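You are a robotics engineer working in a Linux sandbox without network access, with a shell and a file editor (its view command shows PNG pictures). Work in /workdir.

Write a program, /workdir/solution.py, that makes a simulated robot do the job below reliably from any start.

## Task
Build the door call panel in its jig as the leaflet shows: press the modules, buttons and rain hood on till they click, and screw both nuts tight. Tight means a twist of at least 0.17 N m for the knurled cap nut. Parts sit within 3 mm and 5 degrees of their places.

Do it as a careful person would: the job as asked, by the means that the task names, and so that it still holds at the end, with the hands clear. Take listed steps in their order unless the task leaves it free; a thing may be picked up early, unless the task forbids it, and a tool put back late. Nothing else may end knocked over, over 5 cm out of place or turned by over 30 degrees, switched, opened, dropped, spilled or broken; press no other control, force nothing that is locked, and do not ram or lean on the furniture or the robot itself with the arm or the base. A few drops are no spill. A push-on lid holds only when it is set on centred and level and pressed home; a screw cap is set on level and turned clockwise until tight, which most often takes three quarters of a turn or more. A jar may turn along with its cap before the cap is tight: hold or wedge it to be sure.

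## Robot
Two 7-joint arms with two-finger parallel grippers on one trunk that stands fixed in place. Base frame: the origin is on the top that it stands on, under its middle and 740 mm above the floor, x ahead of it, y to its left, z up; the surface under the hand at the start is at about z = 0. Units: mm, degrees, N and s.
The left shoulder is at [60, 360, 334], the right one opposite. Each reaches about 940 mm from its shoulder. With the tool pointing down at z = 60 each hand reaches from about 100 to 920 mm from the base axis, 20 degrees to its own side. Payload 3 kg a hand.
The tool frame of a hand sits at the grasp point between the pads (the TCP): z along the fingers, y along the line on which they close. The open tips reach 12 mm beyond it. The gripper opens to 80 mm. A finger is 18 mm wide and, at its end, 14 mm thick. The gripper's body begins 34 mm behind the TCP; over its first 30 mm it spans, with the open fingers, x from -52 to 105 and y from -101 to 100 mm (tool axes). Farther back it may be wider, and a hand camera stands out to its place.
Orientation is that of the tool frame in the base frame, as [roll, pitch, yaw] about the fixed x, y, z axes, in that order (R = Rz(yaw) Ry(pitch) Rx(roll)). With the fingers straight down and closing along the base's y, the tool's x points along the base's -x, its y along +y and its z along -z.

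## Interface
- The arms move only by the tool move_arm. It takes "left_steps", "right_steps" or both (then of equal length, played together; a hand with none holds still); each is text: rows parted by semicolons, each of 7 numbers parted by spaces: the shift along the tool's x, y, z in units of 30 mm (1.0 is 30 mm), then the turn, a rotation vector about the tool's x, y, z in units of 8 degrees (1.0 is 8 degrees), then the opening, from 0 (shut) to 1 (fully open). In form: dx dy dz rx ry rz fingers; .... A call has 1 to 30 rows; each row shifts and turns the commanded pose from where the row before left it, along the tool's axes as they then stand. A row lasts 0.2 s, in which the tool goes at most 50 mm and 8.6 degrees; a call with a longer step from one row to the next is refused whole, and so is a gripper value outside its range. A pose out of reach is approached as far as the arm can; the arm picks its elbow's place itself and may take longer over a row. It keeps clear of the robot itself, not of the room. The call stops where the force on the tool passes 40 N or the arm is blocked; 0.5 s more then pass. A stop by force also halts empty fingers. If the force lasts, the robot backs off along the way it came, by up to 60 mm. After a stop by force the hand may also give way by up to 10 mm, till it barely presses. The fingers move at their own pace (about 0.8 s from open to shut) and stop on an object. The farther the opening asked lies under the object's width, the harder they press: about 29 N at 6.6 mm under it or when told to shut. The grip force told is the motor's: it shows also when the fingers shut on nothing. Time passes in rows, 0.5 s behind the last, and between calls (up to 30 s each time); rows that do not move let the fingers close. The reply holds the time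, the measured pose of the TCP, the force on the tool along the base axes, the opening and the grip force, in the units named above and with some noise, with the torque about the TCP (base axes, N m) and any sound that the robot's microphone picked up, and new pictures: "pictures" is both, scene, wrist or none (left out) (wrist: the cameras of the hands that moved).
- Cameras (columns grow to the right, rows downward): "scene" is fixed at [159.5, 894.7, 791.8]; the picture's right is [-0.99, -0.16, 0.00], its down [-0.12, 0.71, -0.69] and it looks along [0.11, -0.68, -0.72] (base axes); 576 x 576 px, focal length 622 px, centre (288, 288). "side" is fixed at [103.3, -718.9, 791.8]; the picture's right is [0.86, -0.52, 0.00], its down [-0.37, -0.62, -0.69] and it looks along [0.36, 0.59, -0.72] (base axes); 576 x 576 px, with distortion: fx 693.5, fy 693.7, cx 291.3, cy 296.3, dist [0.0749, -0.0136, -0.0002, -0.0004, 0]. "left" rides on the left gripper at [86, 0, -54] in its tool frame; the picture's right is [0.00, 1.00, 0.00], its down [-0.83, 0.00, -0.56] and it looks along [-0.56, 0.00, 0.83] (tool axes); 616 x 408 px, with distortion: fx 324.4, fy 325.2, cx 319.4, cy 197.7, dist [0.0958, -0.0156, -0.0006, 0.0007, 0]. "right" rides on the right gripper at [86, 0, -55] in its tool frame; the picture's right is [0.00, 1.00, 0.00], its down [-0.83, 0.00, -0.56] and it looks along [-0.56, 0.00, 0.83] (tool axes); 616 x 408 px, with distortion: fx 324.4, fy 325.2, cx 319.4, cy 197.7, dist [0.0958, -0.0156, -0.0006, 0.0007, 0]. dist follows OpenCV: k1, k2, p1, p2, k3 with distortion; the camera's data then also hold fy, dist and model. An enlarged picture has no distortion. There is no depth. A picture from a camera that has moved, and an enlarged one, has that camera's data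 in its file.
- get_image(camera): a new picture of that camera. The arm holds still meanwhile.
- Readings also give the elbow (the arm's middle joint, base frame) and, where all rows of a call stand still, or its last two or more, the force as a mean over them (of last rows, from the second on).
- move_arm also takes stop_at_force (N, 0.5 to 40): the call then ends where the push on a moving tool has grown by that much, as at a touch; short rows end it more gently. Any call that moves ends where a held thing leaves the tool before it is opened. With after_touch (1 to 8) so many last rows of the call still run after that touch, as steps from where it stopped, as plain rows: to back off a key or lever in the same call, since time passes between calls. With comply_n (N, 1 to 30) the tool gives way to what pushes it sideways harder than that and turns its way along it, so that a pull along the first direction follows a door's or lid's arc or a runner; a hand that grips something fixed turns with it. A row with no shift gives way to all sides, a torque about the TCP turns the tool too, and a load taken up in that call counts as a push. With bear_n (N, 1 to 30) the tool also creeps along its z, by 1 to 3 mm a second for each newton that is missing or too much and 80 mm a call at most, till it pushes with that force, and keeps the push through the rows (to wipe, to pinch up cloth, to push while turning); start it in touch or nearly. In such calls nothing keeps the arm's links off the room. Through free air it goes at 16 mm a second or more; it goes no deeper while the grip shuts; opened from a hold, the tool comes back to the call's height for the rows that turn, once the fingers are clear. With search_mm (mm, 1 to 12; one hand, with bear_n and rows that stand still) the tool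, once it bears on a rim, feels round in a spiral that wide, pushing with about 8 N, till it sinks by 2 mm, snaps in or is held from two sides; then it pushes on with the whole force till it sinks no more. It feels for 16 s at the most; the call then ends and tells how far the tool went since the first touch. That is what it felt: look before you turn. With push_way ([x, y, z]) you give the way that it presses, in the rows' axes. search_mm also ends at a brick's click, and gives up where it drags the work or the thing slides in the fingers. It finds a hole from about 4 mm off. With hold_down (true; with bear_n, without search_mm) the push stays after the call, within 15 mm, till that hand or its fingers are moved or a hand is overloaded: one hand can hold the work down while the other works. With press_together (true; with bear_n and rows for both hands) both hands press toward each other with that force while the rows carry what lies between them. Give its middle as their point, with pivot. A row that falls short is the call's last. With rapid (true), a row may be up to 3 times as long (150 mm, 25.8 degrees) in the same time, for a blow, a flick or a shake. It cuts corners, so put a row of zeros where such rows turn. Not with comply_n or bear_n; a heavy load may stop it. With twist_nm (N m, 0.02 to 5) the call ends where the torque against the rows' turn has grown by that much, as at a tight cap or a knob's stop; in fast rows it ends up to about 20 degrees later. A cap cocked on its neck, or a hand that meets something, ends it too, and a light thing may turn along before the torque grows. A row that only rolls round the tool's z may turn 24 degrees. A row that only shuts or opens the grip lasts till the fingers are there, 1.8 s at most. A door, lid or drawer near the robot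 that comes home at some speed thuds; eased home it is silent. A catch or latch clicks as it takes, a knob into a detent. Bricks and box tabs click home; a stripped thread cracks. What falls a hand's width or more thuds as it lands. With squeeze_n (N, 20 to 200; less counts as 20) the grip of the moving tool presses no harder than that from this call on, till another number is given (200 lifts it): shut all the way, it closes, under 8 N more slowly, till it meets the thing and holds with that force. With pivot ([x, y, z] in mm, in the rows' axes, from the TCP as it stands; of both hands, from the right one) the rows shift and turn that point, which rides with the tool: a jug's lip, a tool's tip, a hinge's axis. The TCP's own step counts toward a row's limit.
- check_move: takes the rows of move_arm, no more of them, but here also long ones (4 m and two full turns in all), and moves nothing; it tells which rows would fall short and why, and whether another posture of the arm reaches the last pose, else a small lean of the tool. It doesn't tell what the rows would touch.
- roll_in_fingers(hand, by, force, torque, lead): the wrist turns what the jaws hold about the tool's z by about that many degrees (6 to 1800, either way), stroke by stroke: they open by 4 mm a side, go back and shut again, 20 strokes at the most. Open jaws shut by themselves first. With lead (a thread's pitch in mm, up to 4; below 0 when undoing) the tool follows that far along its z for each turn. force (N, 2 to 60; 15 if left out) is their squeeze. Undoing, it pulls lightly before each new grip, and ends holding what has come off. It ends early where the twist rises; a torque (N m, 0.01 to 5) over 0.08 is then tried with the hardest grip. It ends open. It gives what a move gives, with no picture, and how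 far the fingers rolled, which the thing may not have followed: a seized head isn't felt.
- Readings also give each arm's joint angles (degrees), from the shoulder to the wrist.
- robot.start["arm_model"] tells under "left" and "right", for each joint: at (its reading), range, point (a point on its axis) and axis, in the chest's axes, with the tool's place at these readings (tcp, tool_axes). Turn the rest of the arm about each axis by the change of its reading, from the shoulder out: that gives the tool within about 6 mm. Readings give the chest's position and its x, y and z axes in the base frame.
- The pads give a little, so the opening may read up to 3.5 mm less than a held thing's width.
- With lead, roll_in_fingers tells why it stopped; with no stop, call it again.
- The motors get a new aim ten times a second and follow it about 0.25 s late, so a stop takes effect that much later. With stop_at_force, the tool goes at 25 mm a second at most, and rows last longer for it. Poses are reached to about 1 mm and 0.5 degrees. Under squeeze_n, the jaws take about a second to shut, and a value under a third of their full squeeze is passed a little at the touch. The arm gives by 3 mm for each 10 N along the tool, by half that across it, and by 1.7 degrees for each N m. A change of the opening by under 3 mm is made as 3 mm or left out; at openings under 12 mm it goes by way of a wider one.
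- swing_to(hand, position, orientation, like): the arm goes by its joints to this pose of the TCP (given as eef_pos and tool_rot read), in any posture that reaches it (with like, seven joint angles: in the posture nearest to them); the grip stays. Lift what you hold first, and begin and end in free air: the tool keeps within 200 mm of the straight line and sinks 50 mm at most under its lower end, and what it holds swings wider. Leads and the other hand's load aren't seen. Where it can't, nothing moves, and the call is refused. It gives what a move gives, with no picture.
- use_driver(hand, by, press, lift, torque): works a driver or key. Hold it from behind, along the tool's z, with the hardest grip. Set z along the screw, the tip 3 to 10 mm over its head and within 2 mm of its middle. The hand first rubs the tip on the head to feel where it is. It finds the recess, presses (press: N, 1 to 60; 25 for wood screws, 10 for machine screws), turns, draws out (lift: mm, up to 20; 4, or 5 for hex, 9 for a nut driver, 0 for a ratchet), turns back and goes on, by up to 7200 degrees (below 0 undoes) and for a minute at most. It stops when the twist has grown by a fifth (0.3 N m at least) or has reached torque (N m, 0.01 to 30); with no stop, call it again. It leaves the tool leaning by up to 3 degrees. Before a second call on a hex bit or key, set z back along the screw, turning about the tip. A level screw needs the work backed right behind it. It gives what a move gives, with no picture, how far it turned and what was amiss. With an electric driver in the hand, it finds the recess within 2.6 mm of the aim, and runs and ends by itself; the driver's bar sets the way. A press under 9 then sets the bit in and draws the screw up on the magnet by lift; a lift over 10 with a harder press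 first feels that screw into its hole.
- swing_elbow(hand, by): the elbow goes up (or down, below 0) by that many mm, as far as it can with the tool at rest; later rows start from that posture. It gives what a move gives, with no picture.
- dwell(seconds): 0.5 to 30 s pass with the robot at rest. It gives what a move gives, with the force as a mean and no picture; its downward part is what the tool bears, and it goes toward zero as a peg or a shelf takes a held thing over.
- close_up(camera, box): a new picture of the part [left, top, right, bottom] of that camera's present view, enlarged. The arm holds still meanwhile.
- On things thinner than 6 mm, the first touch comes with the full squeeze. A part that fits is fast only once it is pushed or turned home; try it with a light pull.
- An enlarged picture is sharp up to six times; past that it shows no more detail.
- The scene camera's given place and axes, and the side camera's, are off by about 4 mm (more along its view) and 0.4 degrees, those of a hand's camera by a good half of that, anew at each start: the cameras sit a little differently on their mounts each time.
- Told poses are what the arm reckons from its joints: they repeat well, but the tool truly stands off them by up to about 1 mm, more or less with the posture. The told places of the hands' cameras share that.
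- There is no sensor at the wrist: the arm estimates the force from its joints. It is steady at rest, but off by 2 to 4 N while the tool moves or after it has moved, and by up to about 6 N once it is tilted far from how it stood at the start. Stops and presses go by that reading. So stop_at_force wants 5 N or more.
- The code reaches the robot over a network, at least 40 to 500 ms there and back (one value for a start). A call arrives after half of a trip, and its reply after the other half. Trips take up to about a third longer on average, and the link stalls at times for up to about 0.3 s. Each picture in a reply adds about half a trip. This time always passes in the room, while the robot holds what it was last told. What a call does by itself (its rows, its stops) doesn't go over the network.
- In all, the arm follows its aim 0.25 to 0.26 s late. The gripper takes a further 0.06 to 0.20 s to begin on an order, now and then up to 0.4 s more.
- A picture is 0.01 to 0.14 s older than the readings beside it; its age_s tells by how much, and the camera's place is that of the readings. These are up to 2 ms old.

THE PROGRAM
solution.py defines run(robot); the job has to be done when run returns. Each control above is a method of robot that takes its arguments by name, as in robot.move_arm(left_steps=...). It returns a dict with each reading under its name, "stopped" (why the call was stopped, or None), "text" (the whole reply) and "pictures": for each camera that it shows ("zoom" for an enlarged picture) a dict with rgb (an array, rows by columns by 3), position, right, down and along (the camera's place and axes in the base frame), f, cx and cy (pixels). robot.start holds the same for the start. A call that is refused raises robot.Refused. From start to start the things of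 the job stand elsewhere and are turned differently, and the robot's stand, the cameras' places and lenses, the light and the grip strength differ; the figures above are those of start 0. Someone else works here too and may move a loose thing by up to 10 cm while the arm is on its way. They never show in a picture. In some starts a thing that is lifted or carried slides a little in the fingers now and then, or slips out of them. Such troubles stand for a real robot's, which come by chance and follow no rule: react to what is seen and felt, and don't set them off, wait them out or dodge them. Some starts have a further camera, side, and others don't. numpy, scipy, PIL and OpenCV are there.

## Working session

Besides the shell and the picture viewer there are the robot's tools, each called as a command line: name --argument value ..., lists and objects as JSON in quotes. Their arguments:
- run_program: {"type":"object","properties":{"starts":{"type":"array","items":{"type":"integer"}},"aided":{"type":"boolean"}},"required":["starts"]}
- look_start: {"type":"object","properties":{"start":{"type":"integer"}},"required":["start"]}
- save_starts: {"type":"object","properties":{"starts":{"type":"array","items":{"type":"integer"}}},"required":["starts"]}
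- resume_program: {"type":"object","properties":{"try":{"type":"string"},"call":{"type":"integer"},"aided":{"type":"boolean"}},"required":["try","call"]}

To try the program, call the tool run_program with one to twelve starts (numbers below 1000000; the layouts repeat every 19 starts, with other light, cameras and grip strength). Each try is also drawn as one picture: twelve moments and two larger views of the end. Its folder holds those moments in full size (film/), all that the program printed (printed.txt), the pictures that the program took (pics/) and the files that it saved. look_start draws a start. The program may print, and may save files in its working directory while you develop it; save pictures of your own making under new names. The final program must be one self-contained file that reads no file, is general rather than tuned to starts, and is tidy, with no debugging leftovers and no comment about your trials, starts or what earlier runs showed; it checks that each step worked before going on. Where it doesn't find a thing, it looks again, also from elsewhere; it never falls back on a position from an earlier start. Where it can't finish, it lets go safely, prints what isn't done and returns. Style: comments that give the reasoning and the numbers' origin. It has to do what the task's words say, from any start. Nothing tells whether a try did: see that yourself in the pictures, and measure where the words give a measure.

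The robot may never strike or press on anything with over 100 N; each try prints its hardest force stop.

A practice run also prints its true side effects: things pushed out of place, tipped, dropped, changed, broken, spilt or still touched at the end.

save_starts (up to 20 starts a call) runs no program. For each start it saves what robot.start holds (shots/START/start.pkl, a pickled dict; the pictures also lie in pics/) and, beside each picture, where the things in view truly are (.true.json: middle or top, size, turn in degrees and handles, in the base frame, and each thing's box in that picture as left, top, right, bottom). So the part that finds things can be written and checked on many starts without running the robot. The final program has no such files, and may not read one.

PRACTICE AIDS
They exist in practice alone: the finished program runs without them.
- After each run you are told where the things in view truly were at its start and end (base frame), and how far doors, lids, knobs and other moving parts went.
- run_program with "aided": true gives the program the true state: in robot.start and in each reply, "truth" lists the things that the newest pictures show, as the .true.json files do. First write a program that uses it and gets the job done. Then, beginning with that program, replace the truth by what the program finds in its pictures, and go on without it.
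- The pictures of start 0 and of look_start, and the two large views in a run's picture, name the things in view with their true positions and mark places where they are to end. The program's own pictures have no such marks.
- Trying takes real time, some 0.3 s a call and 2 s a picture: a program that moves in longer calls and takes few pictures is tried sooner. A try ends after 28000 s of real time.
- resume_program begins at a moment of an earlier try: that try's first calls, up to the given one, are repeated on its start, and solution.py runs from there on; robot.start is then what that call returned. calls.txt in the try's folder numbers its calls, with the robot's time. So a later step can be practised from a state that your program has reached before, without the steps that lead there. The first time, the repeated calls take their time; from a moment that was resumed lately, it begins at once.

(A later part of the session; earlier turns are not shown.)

```bash
cd /workdir; cat src/55_room.py src/60_arm.py
```

```text
# ---------------------------------------------------------------------------------------------
# What is known of the room
# ---------------------------------------------------------------------------------------------

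class Thing:
    def __init__(self, kind, x=0.0, z=0.0):
        self.kind, self.shape = kind, SHAPES[kind]
        self.seat = shift(x, 0, z)              # its place in the panel, from the jig's underside
        self.pose, self.score = None, 0.0       # where it lies, and how well it was seen there
        self.last_seen = None                   # where to look first when it is lost
        self.seated = False                     # whether it lies on its seat, loose or not
        self.fast = False                       # whether it has clicked, or got tight
        self.fitted = False                     # whether it is part of the panel
        self.tries = 0                          # how often it was taken to its seat

    @property
    def item(self):
        return self.shape, self.pose

    @property
    def middle(self):
        return apply(self.pose, self.shape.middle)

    def lose(self, place=None):
        self.last_seen = self.middle if place is None else place
        self.pose, self.score, self.seated = None, 0.0, False


CELL = 5
GROUND = np.stack(np.meshgrid(np.arange(-150, 900, CELL), np.arange(-800, 1000, CELL), 0.0,
                              indexing='ij'), -1)[:, :, 0]


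def on_ground(view, mask):
    """A mask of pixels, carried over to the cells of the ground."""
    uv = view.project(GROUND)
    return (sample(mask.astype(np.uint8), uv.round()) > 0) & view.inside(uv)


class Room:
    def __init__(self, things):
        self.things = things
        self.leaflet = Thing('leaflet')
        self.clutter = np.zeros((0, 4))
        self.mat = np.array([[-150, -800], [900, 1000]])
        # Till the table has been seen, the hands stay high and come no nearer to the wall.
        self.floor, self.wall = 290.0, 720.0

    def known(self, without=()):
        return [t.item for t in (*self.things, self.leaflet)
                if t.pose is not None and t not in without]

    def unexplained(self, view, *without):
        """The pixels over the mat that show neither it, nor the robot, nor a known thing."""
        mask = (view.paints[..., 0] < 0.3) & ~view.hidden & ~view.covered(self.known(without), 3)
        v, u = np.nonzero(mask)
        places = view.ground(np.c_[u, v])[:, :2]
        mask[v, u] = ((places > self.mat[0]) & (places < self.mat[1])).all(1)
        return cv2.morphologyEx(mask.astype(np.uint8), cv2.MORPH_OPEN, np.ones((2, 2)))

    def chart_mat(self, views):
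        """Find the mat's edges, and the leaflet from the bare mat round its foot."""
        bare = np.any([on_ground(v, (v.paints[..., 0] > 0.5) & ~v.hidden) for v in views], axis=0)
        labels, _ = ndimage.label(ndimage.binary_opening(bare, iterations=2))
        cells = GROUND[labels == np.bincount(labels[labels > 0]).argmax()][:, :2]
        self.mat = np.percentile(cells, [0.7, 99.9], axis=0)
        # The table ends 40 mm beyond the mat, and the wall stands right behind it.
        self.floor, self.wall = 45.0, self.mat[1, 0] + 35

        x, y = np.mgrid[-300:301:CELL, -300:301:CELL]
        best = (0.4, None)
        for yaw in range(-130, -49, 2):     # the leaflet faces the robot, more or less
            along, back, _ = apply(turn(z=-yaw), np.stack([x, y, 0 * x], -1)).transpose(2, 0, 1)
            outside = np.maximum(np.abs(along) - 210, -96.5 - back)
            inner, outer = (outside < 0) & (back < -20), (outside > 0) & (outside < 25) & (back < 0)
            merit = cv2.filter2D(bare.astype(np.float32), -1, outer / outer.sum() - 4 * inner / inner.sum(),
                                 borderType=cv2.BORDER_CONSTANT)
            # The mat's own far edge looks much the same from the front.
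            merit[GROUND[..., 0] > self.mat[1, 0] + 40] = 0
            if merit.max() > best[0]:
                best = merit.max(), on_table(*GROUND.reshape(-1, 3)[merit.argmax(), :2], yaw)
        if best[1] is not None:
            self.leaflet.pose, _ = fit_pose(self.leaflet.shape, best[1], views, [4, 4, 0.5, 0.1, 0.1, 1])
        return bare

    def chart_clutter(self, views, bare):
        """Whatever else stands on the mat counts as 80 mm high, more than a tub or a carton."""
        foreign = np.any([on_ground(view, self.unexplained(view)) for view in views], axis=0)
        cells = GROUND[::2, ::2][ndimage.binary_opening(foreign & ~bare, iterations=2)[::2, ::2]]
        self.clutter = spheres(np.vstack([cells + [0, 0, z] for z in (10, 30, 50, 70)]), 10)

    def obstacles(self, without=()):
        return np.vstack([self.clutter, *[spheres(apply(T, shape.bulk), 0)
                                          for shape, T in self.known(without)]])

    def link_gap(self, links):
        tall = self.obstacles()
        gap = sphere_gap(links, tall[tall[:, 2] > 60])
        return np.minimum.reduce([gap, (links[..., 2] - links[..., 3]).min(1),
                                  self.wall - (links[..., 0] + links[..., 3]).max(1)])

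    def box_gaps(self, boxes, poses, obstacles, floor, enough):
        """How far some boxes keep off obstacles, floor and wall at each pose, up to `enough`."""
        corners = box_corners(boxes) @ poses[:, :3, :3].transpose(0, 2, 1) + poses[:, None, :3, 3]
        lows, highs = corners.min(1), corners.max(1)
        gaps = np.minimum(lows[:, 2] - floor, self.wall - highs[:, 0]).clip(max=enough)

        def within(points, low, high):
            reach = enough + points[:, 3:]
            return points[((points[:, :3] > low - reach) & (points[:, :3] < high + reach)).all(1)]

        obstacles = within(obstacles, lows.min(0), highs.max(0))
        for i in np.flatnonzero(gaps > 0) if len(obstacles) else ():
            near = within(obstacles, lows[i], highs[i])
            if not len(near):
                continue
            near[:, :3] = apply(inverse(poses[i]), near[:, :3])
            near = within(near, boxes[..., 0].min(0), boxes[..., 1].max(0))
            gaps[i] = (box_distance(boxes, near[:, :3]) - near[:, 3]).min(initial=gaps[i])
        return gaps

    def travel_gap(self, poses, gap, load):
        """How far the hand and its load keep off the room at each of the tool's poses."""
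        bulk = [(hand_boxes(load.width if load else gap), poses)]
        if load:
            bulk.append((load.thing.shape.bounds, poses @ inverse(load.grasp)))
        obstacles = self.obstacles()
        return np.min([self.box_gaps(*b, obstacles, self.floor, 20) for b in bulk], axis=0)


# ---------------------------------------------------------------------------------------------
# An arm: rows, swings, routes and its camera
# ---------------------------------------------------------------------------------------------

class Trouble(Exception):
    """A step did not go as planned; the caller looks again and makes a new plan."""


# A held thing, the tool's pose in its frame, and its width between the pads.
Load = collections.namedtuple('Load', 'thing grasp width')

JAW_ROOM = 8        # how much wider than a part the fingers come and go
LINK_ROOM = 13      # what check_move keeps free between the robot's links
HOVER = 60          # from so high over a grasp, the hand's camera sees the part and what is round it

# Facing backward, an arm turns the narrow side of its shoulder to the other one's work.
PARKED = np.array([-158.0, 12, 0, 108, 0, 60, -45])


def divided(path, step):
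    """A path of postures with more put in, so that no joint turns by over a step at a time."""
    return np.vstack([np.linspace(a, b, 2 + int(np.abs(b - a).max() / step))
                      for a, b in zip(path, path[1:])])


class Arm:
    def __init__(self, robot, name, room):
        self.robot, self.name, self.room, self.reply = robot, name, room, robot.start
        self.chain = Chain(robot.start['arm_model'][name], np.array(robot.start['chest position']))
        self.other, self.rng = None, np.random.default_rng(0)
        self.aim = self.pose                        # the commanded pose, which rows add to
        self.gap = min(self.read('opening'), 80.0)  # the commanded opening
        self.load = None                            # what the fingers hold
        self.sounds = ''                            # what was heard since this was last cleared
        picture = robot.start['pictures'][name]
        self.camera = inverse(self.pose) @ camera_pose(picture)     # in the tool frame
        self.lens = {key: picture[key] for key in ('f', 'cx', 'cy', 'dist')}
        self.size = np.array(picture['rgb'].shape[1::-1])
        self.mat = None                             # the mat's colour in this camera

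    def note(self, reply):
        self.reply = self.other.reply = reply
        self.sounds += ''.join(line for line in reply['text'].splitlines() if line.startswith('heard'))
        # A held thing reads up to 3.5 mm narrower than it is.
        if self.load and self.read('opening') < self.load.width - 5:
            thing, self.load, self.aim = self.load.thing, None, self.pose
            thing.lose(self.pose[:3, 3])
            raise Trouble(f'the {thing.kind} slipped out of the fingers')

    def read(self, key):
        return self.reply[f'{self.name}_{key}']

    @property
    def pose(self):
        T = shift(*self.read('eef_pos'))
        T[:3, :3] = Rotation.from_euler('xyz', self.read('tool_rot'), degrees=True).as_matrix()
        return T

    @property
    def joints(self):
        return np.array(self.read('joint angles'))

    # -- straight moves --

    def rows(self, poses, step, rate, rest=0):
        """Calls whose rows lead from the commanded pose through the poses, then stand still."""
        rows, at = [], self.aim
        for A, B in zip((self.aim, *poses), poses):
            way, angle = apart(A, B)
            n = max(1, math.ceil(way / step), math.ceil(angle / rate))
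            for i in range(n):
                # The robot rounds a row to 0.1 mm, so each one makes up for the one before.
                D = inverse(at) @ nudge(A, difference(A, B) * (i + 1) / n)
                by, about = D[:3, 3].round(1), rotvec(D).round(1)
                at = at @ shift(*by) @ turn(*about)
                rows.append([*by / 30, *about / 8])
        rows = [' '.join(f'{v:.5f}' for v in [*row, self.gap / 80])
                for row in rows + [[0] * 6] * rest]
        return [{f'{self.name}_steps': '; '.join(rows[i:i + 30])} for i in range(0, len(rows), 30)]

    def can(self, *poses):
        """Whether the robot's own check lets the tool pass through these poses from here."""
        return 'fall short' not in self.robot.check_move(**self.rows(poses, 2000, 90)[0])['text']

    def move(self, *poses, step=30.0, rate=8.3, rest=0, **options):
        """Move straight through the poses; gives why the call was stopped, or None."""
        for steps in self.rows(poses, step, rate, rest):
            self.note(self.robot.move_arm(**steps, **options))
            short = 'out of reach' in self.reply['text']
            if short or self.reply['stopped']:
                self.aim = self.pose
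                return self.reply['stopped'] or 'out of reach'
        self.aim = self.pose if 'bear_n' in options else [self.aim, *poses][-1]
        return None

    def touch(self, tool, slow):
        """Move to a pose till something is felt, the last mm at 10 mm/s; tells whether it was.

        The force reads up to 4 N off in motion; the arm's lag adds 8 N to the 8 N that stop it.
        """
        return bool(self.move(shift(z=slow) @ tool, step=10, stop_at_force=8)
                    or self.move(tool, step=2, stop_at_force=8))

    def grip(self, gap, **options):
        if gap != self.gap:
            self.gap = min(gap, 80.0)
            self.move(rest=1, **options)

    # -- postures and routes --

    def body(self, other=PARKED):
        """The rest of the robot as this arm's obstacles, with the other arm in a posture."""
        axes = [arm.chain.shoulder[:2] for arm in (self, self.other)]
        # check_move keeps the hand 101 mm off a base's axis.
        bases = [(*axis, z, 101 if z < 170 else 72) for axis in axes for z in range(20, 300, 20)]
        # The mast between the bases: a puck, a plate on it, and a pole that leans backward.
        mast = [*[(0, 0, z, 50) for z in (10, 40)], *[(x, 0, 92, 39) for x in range(45, -90, -25)],
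                *[((100 - z) / 5, 0, z, 22) for z in range(115, 640, 15)]]
        return np.vstack([bases, mast, self.other.chain.links(other)[0] + [0, 0, 0, LINK_ROOM]])

    def self_gap(self, q, other=PARKED):
        """How far each posture keeps the arm and its hand off the rest of the robot."""
        body, links = self.body(other), self.chain.links(q)
        back = np.linalg.inv(self.chain.forward(q)[0])
        near = np.concatenate([np.broadcast_to(body, (len(q), *body.shape)), links[:, :5]], 1)
        local = near[..., :3] @ back[:, :3, :3].transpose(0, 2, 1) + back[:, None, :3, 3]
        hand = (box_distance(hand_boxes(40)[:-1], local) - near[..., 3]).min(1)
        foreign = np.hypot(*(body[:, :2] - self.chain.shoulder[:2]).T) > 1
        forearm, shoulder = links[:, 8:, None], links[:, None, :2]
        folded = np.linalg.norm((forearm - shoulder)[..., :3], axis=3) - (forearm + shoulder)[..., 3]
        return np.minimum.reduce([hand, sphere_gap(links[:, :7], body[foreign]),
                                  sphere_gap(links[:, 8:], body), folded.min((1, 2)) - LINK_ROOM])

    def postures(self, targets, rise=0):
        """For each tool pose: the best posture so high over it, from which the tool can come
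        straight down, and its cost (infinite where there is none)."""
        best, least = np.zeros((len(targets), 7)), np.full(len(targets), np.inf)
        for elbow in (0.0, -40.0, 40.0):
            index = np.flatnonzero(least > 1.5)
            if not len(index):
                break
            q, reached = self.chain.natural(targets[index], elbow)
            q, index = q[reached], index[reached]
            if not len(index):
                continue
            top, reached = self.chain.solve(shift(z=rise) @ targets[index], q, free=True)
            gap = np.min([self.self_gap(q), self.self_gap(top),
                          self.room.link_gap(self.chain.links(q)[:, 5:])], 0)
            # The arm is stretched when the fourth joint reads about 27.
            slack = np.min([(self.chain.slack(p), (p[:, 3] - 33) / 2) for p in (q, top)], (0, 1))
            cost = (np.maximum(30 - gap, 0) / 15 + np.maximum(6 - gap, 0) / 2
                    + np.maximum(12 - slack, 0) / 4
                    + np.maximum(np.abs(q[:, 4]) - 45, 0) / 60 + abs(elbow) / 40)
            cost[(gap < 0) | (slack < 2) | ~reached] = np.inf
            better = cost < least[index]
            best[index[better]], least[index[better]] = top[better], cost[better]
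        return best, least

    def raised(self, q, rise):
        """The posture from which move_arm goes straight down to q, or None."""
        T = self.chain.forward(q)[0]
        for z in np.linspace(0, rise, math.ceil(abs(rise) / 25) + 1)[1:]:
            q, reached = self.chain.solve(shift(z=z) @ T, q, free=True)
            if not reached[0] or self.chain.slack(q)[0] < 2:
                return None
        return q.reshape(7)

    def leg(self, start, goal, height):
        """Postures along the joints' own way, with the tool kept level or lifted to a height."""
        ends = []
        for q in (start, goal):
            ends.append(self.raised(q, max(height - self.chain.forward(q)[0][0, 2, 3], 0)))
            if ends[-1] is None:
                return None
        n = math.ceil(np.abs(ends[1] - ends[0])[:6].max() / 35 + 0.01)
        q = np.linspace(*ends, n + 1)
        T = self.chain.forward(q)[0]
        T[:, 2, 3] = np.linspace(T[0, 2, 3], T[-1, 2, 3], n + 1)
        level, reached = self.chain.solve(T, q)
        keep = reached & (np.abs(level - q).max(1) < 25) & (self.chain.slack(level) > 2)
        q[keep] = level[keep]
        return [start, *q, goal]

    def gaps(self, q):
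        """Per posture: how far it keeps off the rest of the robot, and off the room."""
        links = self.room.link_gap(self.chain.links(q)[:, 5:])
        hand = self.room.travel_gap(self.chain.forward(q)[0], self.gap, self.load)
        return np.c_[self.self_gap(q, self.other.joints), np.minimum(links, hand)]

    def plain_route(self, start, goal, needed):
        """A path that goes up, across and down, as low as possible; None if there is none."""
        # A detour leads over the middle of the table, or close round the arm's own base.
        vias = [np.r_[j1, j2, 0, j4, 0, j6, (start[6] + goal[6]) / 2]
                for j2, j4, j6 in ((-5, 150, 35), (-30, 140, 70))
                for j1 in ((start[0] + goal[0]) / 2, 30)]
        for height in (0, 110, 150, 220, 300, 380):
            for stops in [[start, goal]] + [[start, via, goal] for via in vias if height > 110]:
                legs = [self.leg(a, b, height) for a, b in zip(stops, stops[1:])]
                if None not in legs and (self.gaps(divided(sum(legs, []), 4)) >= needed).all():
                    return sum(legs, [])
        return None

    def random_route(self, start, goal, needed):
        """Grow clear paths from both ends toward random postures, till both reach the same one."""
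        trees, spread = ([[start]], [[goal]]), np.array([25, 20, 8, 20, 25, 25, 60])
        for _ in range(300):
            target = start + self.rng.random() * (goal - start) + self.rng.normal(0, spread)
            target = target.clip(self.chain.low + 6, self.chain.high - 6)
            arrived = []
            for tree in trees:
                path = min(tree, key=lambda path: norm((path[-1] - target) / spread))
                q = divided([path[-1], target], 4)
                clear = (self.gaps(q) >= needed).all(1)
                if clear.all() or clear.argmin() > 4:
                    tree.append([*path, target if clear.all() else q[clear.argmin() - 2]])
                arrived.append(clear.all())
            if all(arrived):
                return divided(trees[0][-1] + trees[1][-1][::-1], 45)
        return None

    def travel(self, goal, pose=None):
        """Swing to a posture along a clear route, and end at the pose given for it."""
        if goal is not PARKED and np.abs(self.other.joints - PARKED).max() > 15:
            self.other.travel(PARKED)
        for route in (self.plain_route, self.random_route, self.random_route):
            # A path keeps 5 mm off the robot and 15 mm off the room, or as much as its ends do.
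            needed = np.minimum(self.gaps(np.array([self.joints, goal])).min(0), (5, 15)) - 2
            path = route(self.joints, goal, needed)
            if path is not None:
                with contextlib.suppress(self.robot.Refused):
                    return self.swing_along(path, pose)
        raise Trouble(f'the {self.name} arm has no clear way')

    def swing_along(self, path, pose):
        for q in path:
            if np.abs(q - self.joints).max() < 2:
                continue
            # The arm's model is good to some mm only, so the very last pose is told exactly.
            last = pose is not None and np.abs(q - path[-1]).max() < 2
            T = pose if last else self.chain.forward(q)[0][0]
            angles = Rotation.from_matrix(T[:3, :3]).as_euler('xyz', degrees=True)
            reply = self.robot.swing_to(hand=self.name, position=T[:3, 3].tolist(),
                                        orientation=angles.tolist(), like=q.tolist())
            self.aim = T
            self.note(reply)
            if reply['stopped'] or apart(T, self.pose)[0] > 4:
                self.aim = self.pose
                raise Trouble(f'the {self.name} arm stopped on its way: {reply["stopped"]}')
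        if pose is not None and max(apart(self.aim, pose)) > 0.1:
            self.move(pose)

    def clear_height(self, tool):
        """How far over a pose the hand and its load are free to travel."""
        rises = np.arange(HOVER, 180, 10)
        poses = np.array([shift(z=z) @ tool for z in rises])
        return rises[self.room.travel_gap(poses, self.gap, self.load).clip(max=15).argmax()]

    def hover(self, tool):
        """Go over a pose, to a clear height if the arm reaches it, ready to come straight down."""
        for rise in (self.clear_height(tool), HOVER):
            (top,), (cost,) = self.postures(tool[None], rise)
            if np.isfinite(cost):
                self.travel(top, shift(z=rise) @ tool)
                if self.can(tool):
                    return
        raise Trouble(f'the {self.name} arm cannot reach down there')

    def rise(self, base):
        """Go straight up to the clear height over a pose below the tool."""
        way = base[2, 3] + self.clear_height(base) - self.aim[2, 3]
        if way > 1:
            self.move(shift(z=way) @ self.aim, step=15)

    def let_go(self):
        """Open the fingers a little, and lift them clear."""
        self.load = None
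        if self.gap == 0:
            self.grip(self.read('opening') + JAW_ROOM + 0.5)
        self.rise(self.aim)

    # -- the hand's camera --

    def look(self, points=None):
        """An undistorted picture: the whole view, or enlarged round some points."""
        # The camera's told place strays up to 2 mm from the tool's, so the settled tool's is used.
        self.note(self.robot.dwell(seconds=0.5))
        low, high = np.zeros(2), self.size
        if points is not None:
            p = apply(inverse(self.pose @ self.camera), points)
            xy = p[:, :2] / np.maximum(p[:, 2:], 1)
            r2 = np.square(xy).sum(1, keepdims=True).clip(max=1.5)
            k1, k2 = self.lens['dist'][:2]
            uv = self.lens['f'] * xy * (1 + k1 * r2 + k2 * r2 ** 2) + [self.lens['cx'], self.lens['cy']]
            low, high = uv.min(0).clip(0, self.size), uv.max(0).clip(0, self.size)
        half = np.maximum((high - low) / 2, self.size / 12)      # sharp up to six times
        middle = np.clip((low + high) / 2, half, self.size - half)
        box = [int(v) for v in (*(middle - half), *(middle + half))]
        picture = self.robot.close_up(camera=self.name, box=box)['pictures']['zoom']
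        view = View(picture, self.pose @ self.camera, self.mat)
        view.blockers = [(fingers_shape(round(self.read('opening'))), self.pose)]
        view.robot = np.vstack([self.body(self.other.joints), self.chain.links(self.joints)[0, :9]])
        return view
```

```bash
cd /workdir; cat src/10_geometry.py src/20_shapes.py src/25_colour.py
```

```text
import collections
import contextlib
import functools
import itertools
import math

import cv2
import numpy as np
from scipy import ndimage
from scipy.spatial import ConvexHull, cKDTree
from scipy.spatial.distance import cdist
from scipy.spatial.transform import Rotation


# ---------------------------------------------------------------------------------------------
# Poses: 4 x 4 matrices, in mm and degrees
# ---------------------------------------------------------------------------------------------

def shift(x=0.0, y=0.0, z=0.0):
    T = np.eye(4)
    T[:3, 3] = x, y, z
    return T


def turn(x=0.0, y=0.0, z=0.0):
    """The turn by a rotation vector."""
    T = np.eye(4)
    T[:3, :3] = Rotation.from_rotvec([x, y, z], degrees=True).as_matrix()
    return T


def inverse(T):
    U = np.eye(4)
    U[:3, :3] = T[:3, :3].T
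    U[:3, 3] = -T[:3, :3].T @ T[:3, 3]
    return U


def apply(T, points):
    return np.asarray(points, float) @ T[:3, :3].T + T[:3, 3]


def rotvec(T):
    return Rotation.from_matrix(T[:3, :3]).as_rotvec(degrees=True)


def nudge(T, step, centre=None):
    """T shifted by step[:3] and turned by step[3:] about a centre, both along the base axes."""
    centre = T[:3, 3] if centre is None else centre
    return shift(*(centre + step[:3])) @ turn(*step[3:]) @ shift(*-centre) @ T


def difference(A, B):
    """The nudge that takes pose A to pose B."""
    return np.r_[B[:3, 3] - A[:3, 3], rotvec(B @ inverse(A))]


def apart(A, B):
    """Distance and angle between two poses."""
    step = difference(A, B)
    return norm(step[:3]), norm(step[3:])


def norm(v):
    return float(np.linalg.norm(v))


def heading(v):
    return math.degrees(math.atan2(v[1], v[0]))


def on_table(x, y, yaw):
    return shift(x, y, 0) @ turn(z=yaw)


# ---------------------------------------------------------------------------------------------
# Shapes of the things, measured in calibrated close-ups from several sides. x runs along the
# panel from its orange end, z = 0 is each thing's underside.
# ---------------------------------------------------------------------------------------------

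# How each paint looks from above, once a picture is balanced so that the mat looks as given.
PAINTS = {
    'mat': (68, 102, 133), 'cream': (186, 179, 157), 'paper': (178, 173, 162),
    'white': (193, 190, 184), 'grey': (113, 113, 113), 'steel': (94, 100, 110),
    'black': (36, 36, 36), 'orange': (185, 95, 45), 'pcb': (25, 70, 38), 'brass': (150, 112, 22),
    'red': (160, 32, 32), 'yellow': (194, 155, 30), 'green': (35, 105, 52), 'blue': (30, 68, 142),
}


def rectangle(x0, x1, y0, y1, z):
    return [(x0, y0, z), (x1, y0, z), (x1, y1, z), (x0, y1, z)]


def circle(x, y, r, z, n=20):
    return [(x + r * math.cos(a), y + r * math.sin(a), z) for a in np.arange(n) * 2 * math.pi / n]


class Shape:
    """Coloured convex solids, and the lines that show on them as edges in a picture."""

    def __init__(self):
        self.solids, self.lines, self.pinches = [], [], []
        self.symmetries = [np.eye(4)]

    def solid(self, colour, corners):
        self.solids.append((colour, np.array(corners, float)))

    def line(self, *points):
        self.lines += [np.array(pair, float) for pair in zip(points, points[1:])]

    def loop(self, points):
        self.line(*points, points[0])

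    def box(self, colour, x0, x1, y0, y1, z0, z1, chamfer=0.0, edges='top sides'):
        """A box with its top edges chamfered; `edges` names those that show well."""
        (x0, x1), (y0, y1), c = sorted((x0, x1)), sorted((y0, y1)), chamfer
        foot, rim = rectangle(x0, x1, y0, y1, z0), rectangle(x0, x1, y0, y1, z1 - c)
        top = rectangle(x0 + c, x1 - c, y0 + c, y1 - c, z1)
        self.solid(colour, foot + rim + top)
        if 'top' in edges:
            self.loop(rim)
            if c:
                self.loop(top)
        if 'foot' in edges:
            self.loop(foot)
        if 'sides' in edges:
            for pair in zip(foot, rim):
                self.line(*pair)

    def peg(self, colour, x, y, r, z0, z1):
        self.solid(colour, circle(x, y, r, z0, 12) + circle(x, y, r, z1, 12))

    def pinch(self, axis, x0, x1, y0, y1, z0, z1, offsets=(0,), cost=0.0):
        """A block that the jaws can close on along an axis, at its middle or so far beside it."""
        self.pinches.append((axis, np.array([[x0, y0, z0], [x1, y1, z1]]), offsets, cost))

    def finish(self, spacing):
        """Sample the lines and the faces, and keep each solid as its planes for ray casting."""
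        points, tangents, owners = [], [], []
        for i, (a, b) in enumerate(self.lines):
            n = max(1, round(norm(b - a) / spacing))
            points += list(a + np.outer((np.arange(n) + 0.5) / n, b - a))
            tangents += [(b - a) / norm(b - a)] * n
            owners += [i] * n
        self.points, self.tangents, self.owners = map(np.array, (points, tangents, owners))
        hulls = [ConvexHull(corners) for _, corners in self.solids]
        self.planes = [np.unique(hull.equations.round(6), axis=0) for hull in hulls]
        self.corners = np.vstack([corners for _, corners in self.solids])
        self.bounds = np.column_stack([self.corners.min(0), self.corners.max(0)])[None]
        self.middle, self.size = self.bounds[0].mean(1), np.ptp(self.corners, axis=0)
        self.is_long = self.size[0] > 200

        rng, rows = np.random.default_rng(0), []
        for (paint, corners), hull in zip(self.solids, hulls):
            faces = corners[hull.simplices]
            areas = np.linalg.norm(np.cross(*(faces[:, 1:] - faces[:, :1]).swapaxes(0, 1)), axis=1) / 2
            i = np.searchsorted(areas.cumsum(), np.arange(0, hull.area - 1e-6, 3 * spacing ** 2))
            spots = (rng.dirichlet([1, 1, 1], len(i))[..., None] * faces[i]).sum(1)
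            rows.append(np.c_[spots, hull.equations[i, :3], [list(PAINTS).index(paint)] * len(i)])
        rows = rng.permutation(np.vstack(rows))      # so that any first few are a fair sample
        for planes in self.planes:
            outside = rows[:, :3] + 0.2 * rows[:, 3:6]
            rows = rows[(outside @ planes[:, :3].T + planes[:, 3]).max(1) > 0]
        self.skin, self.normals, self.paints = rows[:, :3], rows[:, 3:6], rows[:, 6].astype(int)
        self.bulk = np.vstack([self.skin, self.corners, self.points])
        return self

    def rests(self):
        """The ways to lie on the table, upright first, each with the middle over the origin."""
        rests = []
        for R in (np.eye(4), turn(y=90), turn(y=-90), turn(x=90), turn(x=-90), turn(x=180)):
            if not any(np.allclose((R @ S)[2], T[2] * [1, 1, 1, 0])
                       for S in self.symmetries for T in rests):
                x, y, _ = apply(R, self.middle)
                rests.append(shift(-x, -y, -apply(R, self.corners)[:, 2].min()) @ R)
        return rests

    def hides(self, eye, points):
        """Which points a solid covers, seen from the eye (both in the shape's own frame)."""
        hidden = np.zeros(len(points), bool)
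        for planes in self.planes:
            # The solids are shrunk a little, so that none hides its own edges.
            height = planes[:, :3] @ eye + planes[:, 3] + 0.08
            rate = (points - eye) @ planes[:, :3].T
            t = -height / np.where(np.abs(rate) < 1e-9, 1e-9, rate)
            enter = np.where(rate < -1e-9, t, 0).max(1)
            hidden |= enter < np.where(rate >= -1e-9, t, 1).min(1).clip(max=1)
        return hidden


def joined(items):
    """One shape for the edges of several (shape, pose) that move together."""
    s = Shape()
    s.points = np.vstack([apply(T, shape.points) for shape, T in items])
    s.tangents = np.vstack([shape.tangents @ T[:3, :3].T for shape, T in items])
    s.planes = [planes @ inverse(T) for shape, T in items for planes in shape.planes]
    s.middle = s.points.mean(0)
    return s


# Per module: its place along the panel, its length, its colour, and the length of its header.
MODULES = {
    'camera': (-98.5, 30, 'black', 12),
    'speaker': (-60.5, 36, 'grey', 16),
    'red': (-8.5, 18, 'red', 20),
    'yellow': (13.5, 18, 'yellow', 20),
    'green': (35.5, 18, 'green', 20),
    'blue': (57.5, 18, 'blue', 20),
    'reader': (92.5, 40, 'white', 22),
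}
STUD_X = 129.5
BLOCK_X = -29.5


def jig_shape():
    s = Shape()
    s.box('cream', -170, 170, -42, 42, 0, 10, 1.6, edges='')
    for a in (-1, 1):
        s.line((-168, 42 * a, 8.4), (168, 42 * a, 8.4))
        s.line((170 * a, -40, 8.4), (170 * a, 40, 8.4))
        profile = [(0, 10), (0, 15), (3, 18), (8, 18), (8, 10)]     # a stop, with its lead-in
        ends = [[((142.8 + d) * a, y, z) for d, z in profile] for y in (-18, 18)]
        s.solid('cream' if a > 0 else 'orange', ends[0] + ends[1])
        s.loop([ends[0][2], ends[0][3], ends[1][3], ends[1][2]])
        if a < 0:
            s.loop(rectangle(-142.8, -150.8, -18, 18, 10))
            s.line(ends[0][1], ends[1][1])
        for b in (-1, 1):
            ends = [[(x * a, (24.8 + d) * b, z) for d, z in profile] for x in (80, 115.2)]
            s.solid('cream', ends[0] + ends[1])
            s.line(ends[0][2], ends[0][3], ends[1][3], ends[1][2])
            s.line(ends[0][1], ends[1][1])
            s.loop(circle(160 * a, 32 * b, 4.4, 10.5, 8))
    s.loop(circle(84.5, 0, 3.8, 13.5, 12))
    return s.finish(2.0)


def backplate_shape():
    s = Shape()
    s.box('grey', -142, 142, -24, 24, 0, 4, edges='')
    for a in (-1, 1):
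        s.box('grey' if a > 0 else 'orange', 121 * a, 142 * a, -24, 24, 4, 16, edges='top')
        profile = [(0, 4), (0, 14.8), (1.2, 16), (3, 16), (3, 4)]     # a wall, with its lead-in
        s.solid('grey', [(x, (21 + d) * a, z) for d, z in profile for x in (-121, 121)])
        s.solid('grey', [((118 + d) * a, y, z) for d, z in profile for y in (-21, 21)])
        s.box('grey', -118, 118, 17 * a, 21 * a, 4, 10, edges='')
        for y, z in ((24, 16), (17, 10), (17, 4)):
            s.line((-118, y * a, z), (118, y * a, z))
        s.peg('grey', STUD_X * a, 0, 3, 16, 43)
        s.loop(circle(STUD_X * a, 0, 2, 43, 8))
    s.loop(rectangle(-119.2, 119.2, -22.2, 22.2, 16))
    s.loop(rectangle(-118, 118, -21, 21, 14.8))
    s.loop(circle(84.5, 0, 6, 4))
    s.line((BLOCK_X - 3, 21, 15), (BLOCK_X - 3, 17.7, 15), (BLOCK_X + 3, 17.7, 15),
           (BLOCK_X + 3, 21, 15))
    s.pinch('y', -142, 142, -24, 24, 0, 16, (0, -20, 20, -40, 40, -60, 60))
    return s.finish(2.0)


def board_shape():
    s = Shape()
    s.box('pcb', -117.5, 117.5, -20.5, 20.5, 0, 1.6, edges='')
    for z in (0, 1.6):
        s.line((BLOCK_X + 4, 17, z), (BLOCK_X + 4, 20.5, z), (117.5, 20.5, z), (117.5, -20.5, z),
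               (-117.5, -20.5, z), (-117.5, 20.5, z), (BLOCK_X - 4, 20.5, z), (BLOCK_X - 4, 17, z))
    s.box('orange', BLOCK_X - 6, BLOCK_X + 6, -14, 14, 1.6, 16.6, edges='top foot sides')
    for x, _, colour, length in MODULES.values():
        s.box(colour, x - 3.5, x + 3.5, -length / 2, length / 2, 1.6, 7.1, 1.5, 'top foot')
    s.pinch('y', BLOCK_X - 6, BLOCK_X + 6, -14, 14, 1.6, 16.6)
    s.pinch('x', BLOCK_X - 6, BLOCK_X + 6, -14, 14, 1.6, 16.6, cost=1.0)
    return s.finish(2.0)


def fascia_shape():
    s = Shape()
    bars = [-118]
    for x, length, _, _ in MODULES.values():
        window = [x - length / 2 - 0.75, x + length / 2 + 0.75]
        s.loop(rectangle(*window, -15.75, 15.75, 19.5))
        bars += window
    for x0, x1 in zip(bars[::2], bars[1::2] + [118]):
        s.box('steel', x0, x1, -15.75, 15.75, 17, 19.5, edges='')
    for a in (-1, 1):
        s.box('steel', -142, 142, 21.5 * a, 24 * a, 0, 17, edges='')
        s.box('steel', -118, 118, 15.75 * a, 24 * a, 17, 19.5, edges='')
        s.box('steel', 118 * a, 142 * a, -24, 24, 0, 19.5, edges='top')
        s.line((-118, 24 * a, 19.5), (118, 24 * a, 19.5))
        s.line((-142, 24 * a, 17), (142, 24 * a, 17))
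        s.loop(circle(STUD_X * a, 0, 3.6, 19.5, 16))
    s.pinch('y', -142, 142, -24, 24, 0, 19.5, (0, -20, 20, -40, 40, -60, 60))
    return s.finish(2.0)


def module_shape(name):
    _, length, colour, _ = MODULES[name]
    s, a = Shape(), length / 2
    s.symmetries.append(turn(z=180))
    s.box('black', -a, a, -15, 15, 0, 6, edges='top foot sides')
    s.box('pcb', -a, a, -15, 15, 6, 7.6, edges='top')
    s.box(colour, -a, a, -15, 15, 7.6, 25, 1.5)
    if name == 'camera':
        for r in (9, 11.5):
            s.loop(circle(0, 0, r, 25.5, 24))
    elif name == 'speaker':
        for i in range(-3, 4):
            half = 10.5 - abs(i)
            s.loop(rectangle(4.2 * i - 0.9, 4.2 * i + 0.9, -half, half, 25))
    elif name == 'reader':
        for r in (3, 4, 6.5, 7.5, 10.2, 11.2):
            s.loop(circle(0, 0, r, 25, 24))
    else:
        s.loop(circle(0, 0, 6.2, 25.3))
        for b in (-1, 1):
            s.loop(rectangle(-5.5, 5.5, 9.5 * b, 11.3 * b, 25))
        s.loop(rectangle(-4.8, 4.8, -11.3, 11.3, 0))
    s.pinch('y', -a, a, -15, 15, 0, 23.5, (0, -a / 3, a / 3))
    s.pinch('x', -a, a, -15, 15, 0, 23.5, (0, -7, 7, -13, 13), cost=0.3)
    s.pinch('z', -a, a, -14, 14, 0, 25, (0, -5, 5), cost=0.6)
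    return s.finish(1.2)


def nut_shape():
    s = Shape()
    s.symmetries = [turn(z=a) for a in range(0, 360, 30)]
    s.solid('brass', circle(0, 0, 11.5, 0) + circle(0, 0, 11.5, 11.5) + circle(0, 0, 10, 13))
    for r, z in ((3, 0), (11.6, 0), (11.6, 11.5), (10, 13)):
        s.loop(circle(0, 0, r, z, 30))
    s.pinch('y', -5, 5, -11.3, 11.3, 0, 12)
    return s.finish(1.2)


def hood_shape():
    s = Shape()
    s.box('black', -27.5, -24.5, -27.5, 27.5, 0, 33, edges='')
    for z in (0, 33):
        s.line((-24.5, -24.5, z), (-24.5, 24.5, z))
        s.line((-27.5, -27.5, z), (-27.5, 27.5, z))
    for a in (-1, 1):
        profile = [(-27.5, 0), (27.5, 0), (27.5, 18), (2.5, 33), (-27.5, 33)]
        s.solid('black', [(x, y * a, z) for x, z in profile for y in (24.5, 27.5)])
        s.loop([(x, 27.5 * a, z) for x, z in profile])
        s.line(*[(max(x, -24.5), 24.5 * a, z) for x, z in profile])
        s.box('black', -24.5, 25.5, 20.5 * a, 24.5 * a, 9, 12, edges='')
        for z in (9, 12):
            s.line((-24.5, 20.5 * a, z), (25.5, 20.5 * a, z), (25.5, 24.5 * a, z))
        for z in (0, 18):
            s.line((27.5, 24.5 * a, z), (27.5, 27.5 * a, z))
        s.pinch('y', -20, 6, 26 * a - 1.5, 26 * a + 1.5, 12, 33, (0, -7, 7), cost=2.5)
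    s.pinch('y', -27.5, 14, -27.5, 27.5, 0, 33, (0, -10, 10))
    s.pinch('x', -27.5, -24.5, -20, 20, 12, 33, (0, -8, 8), cost=2.0)
    return s.finish(1.5)


def leaflet_shape():
    """A sheet that leans back at 60 degrees on its base plate; it faces -y."""
    s = Shape()
    ends = [[(x, 56.5, 265), (x, -96.5, 1), (x, 96.5, 1)] for x in (-210, 210)]
    s.solid('paper', ends[0] + ends[1])
    s.line(*ends[0])
    s.line(*ends[1])
    s.line(ends[0][1], ends[1][1])
    return s.finish(6.0)


def fingers_shape(gap):
    """The two fingers in the tool frame, with the straight edges of their black pads."""
    s = Shape()
    for side in (-1, 1):
        def at(x, y, z):
            return x, side * (gap / 2 + y), z
        s.solid('black', [at(x, y, z) for x in (-7.6, 9) for y in (0, 14.3) for z in (-6, 9.5)])
        s.solid('white', [at(x, y, z) for x in (-10, 10) for y, z in (
            (8.5, -6.1), (16, -6.1), (16, -34), (27, -34))])
        s.line(at(9, 9.45, 8), at(9, 9.45, -4.5))
        s.line(at(9, 14.3, 8), at(9, 14.3, -4.5))
        s.line(at(9, 1.5, 9.5), at(9, 13.5, 9.5))
        s.line(at(-7.6, 1.5, -6), at(-7.6, 7, -6))
        s.line(at(-5, 8, -6), at(7, 8, -6))
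    return s.finish(1.0)


SHAPES = {'jig': jig_shape(), 'backplate': backplate_shape(), 'board': board_shape(),
          'fascia': fascia_shape(), 'nut': nut_shape(), 'hood': hood_shape(),
          'leaflet': leaflet_shape(),
          **{name: module_shape(name) for name in MODULES}}


# ---------------------------------------------------------------------------------------------
# Colours
# ---------------------------------------------------------------------------------------------

LEVEL = 4      # grey levels per cell of the colour table


def colour_table():
    """Per colour cell and paint: 1 if no paint explains the colour better, down to 0.

    Each paint is drawn many times as a picture may show it: shaded, under glare, and tinted.
    """
    rng, n, cells = np.random.default_rng(0), 60000, 256 // LEVEL
    densities = []
    for name, colour in PAINTS.items():
        side = rng.random(n) < 0.4
        shade = np.where(side, rng.uniform(0.3, 1.1, n), rng.normal(1, 0.12, n))
        glare, tint = rng.exponential(35, n), rng.normal(1, 0.025, (n, 3))
        if name == 'mat':       # dull and level
            glare /= 3
        else:                   # side faces catch the mat's blue
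            tint += np.outer(side * rng.random(n) * (1.1 - shade), [-0.3, 0, 0.3])
        if name == 'brass':     # a metal mirrors the lamp in its own colour
            shade, glare = np.exp(rng.uniform(-1.6, 2, n)), glare / 2
        white = rng.uniform(210, 255, (n, 1))     # where the camera clips, after balancing
        rgb = np.minimum(np.hypot(np.outer(shade, colour), glare[:, None]), white) * tint
        counts = np.histogramdd(rgb.clip(0, 255), cells, [(0, 256)] * 3)[0]
        densities.append(ndimage.gaussian_filter(counts / n, 3 / LEVEL))
    densities = np.stack(densities, -1).astype(np.float32)
    return np.sqrt(densities / (densities.max(-1, keepdims=True) + 2e-5))


COLOUR_TABLE = colour_table()


def mat_colour(rgb):
    """The usual colour of the mat in a picture; the wall is of a much deeper blue."""
    pixels = cv2.blur(rgb, (5, 5)).reshape(-1, 3)
    redness = pixels[:, 0] / (pixels[:, 2] + 1.0)
    return np.median(pixels[(redness > 0.25) & (redness < 0.74)], axis=0)


def paint_maps(rgb, mat):
    """Rows x columns x paints: how well each pixel fits each paint."""
    balanced = rgb * (PAINTS['mat'] / mat)
    return COLOUR_TABLE[tuple((balanced.clip(0, 255) // LEVEL).astype(int).transpose(2, 0, 1))]
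```

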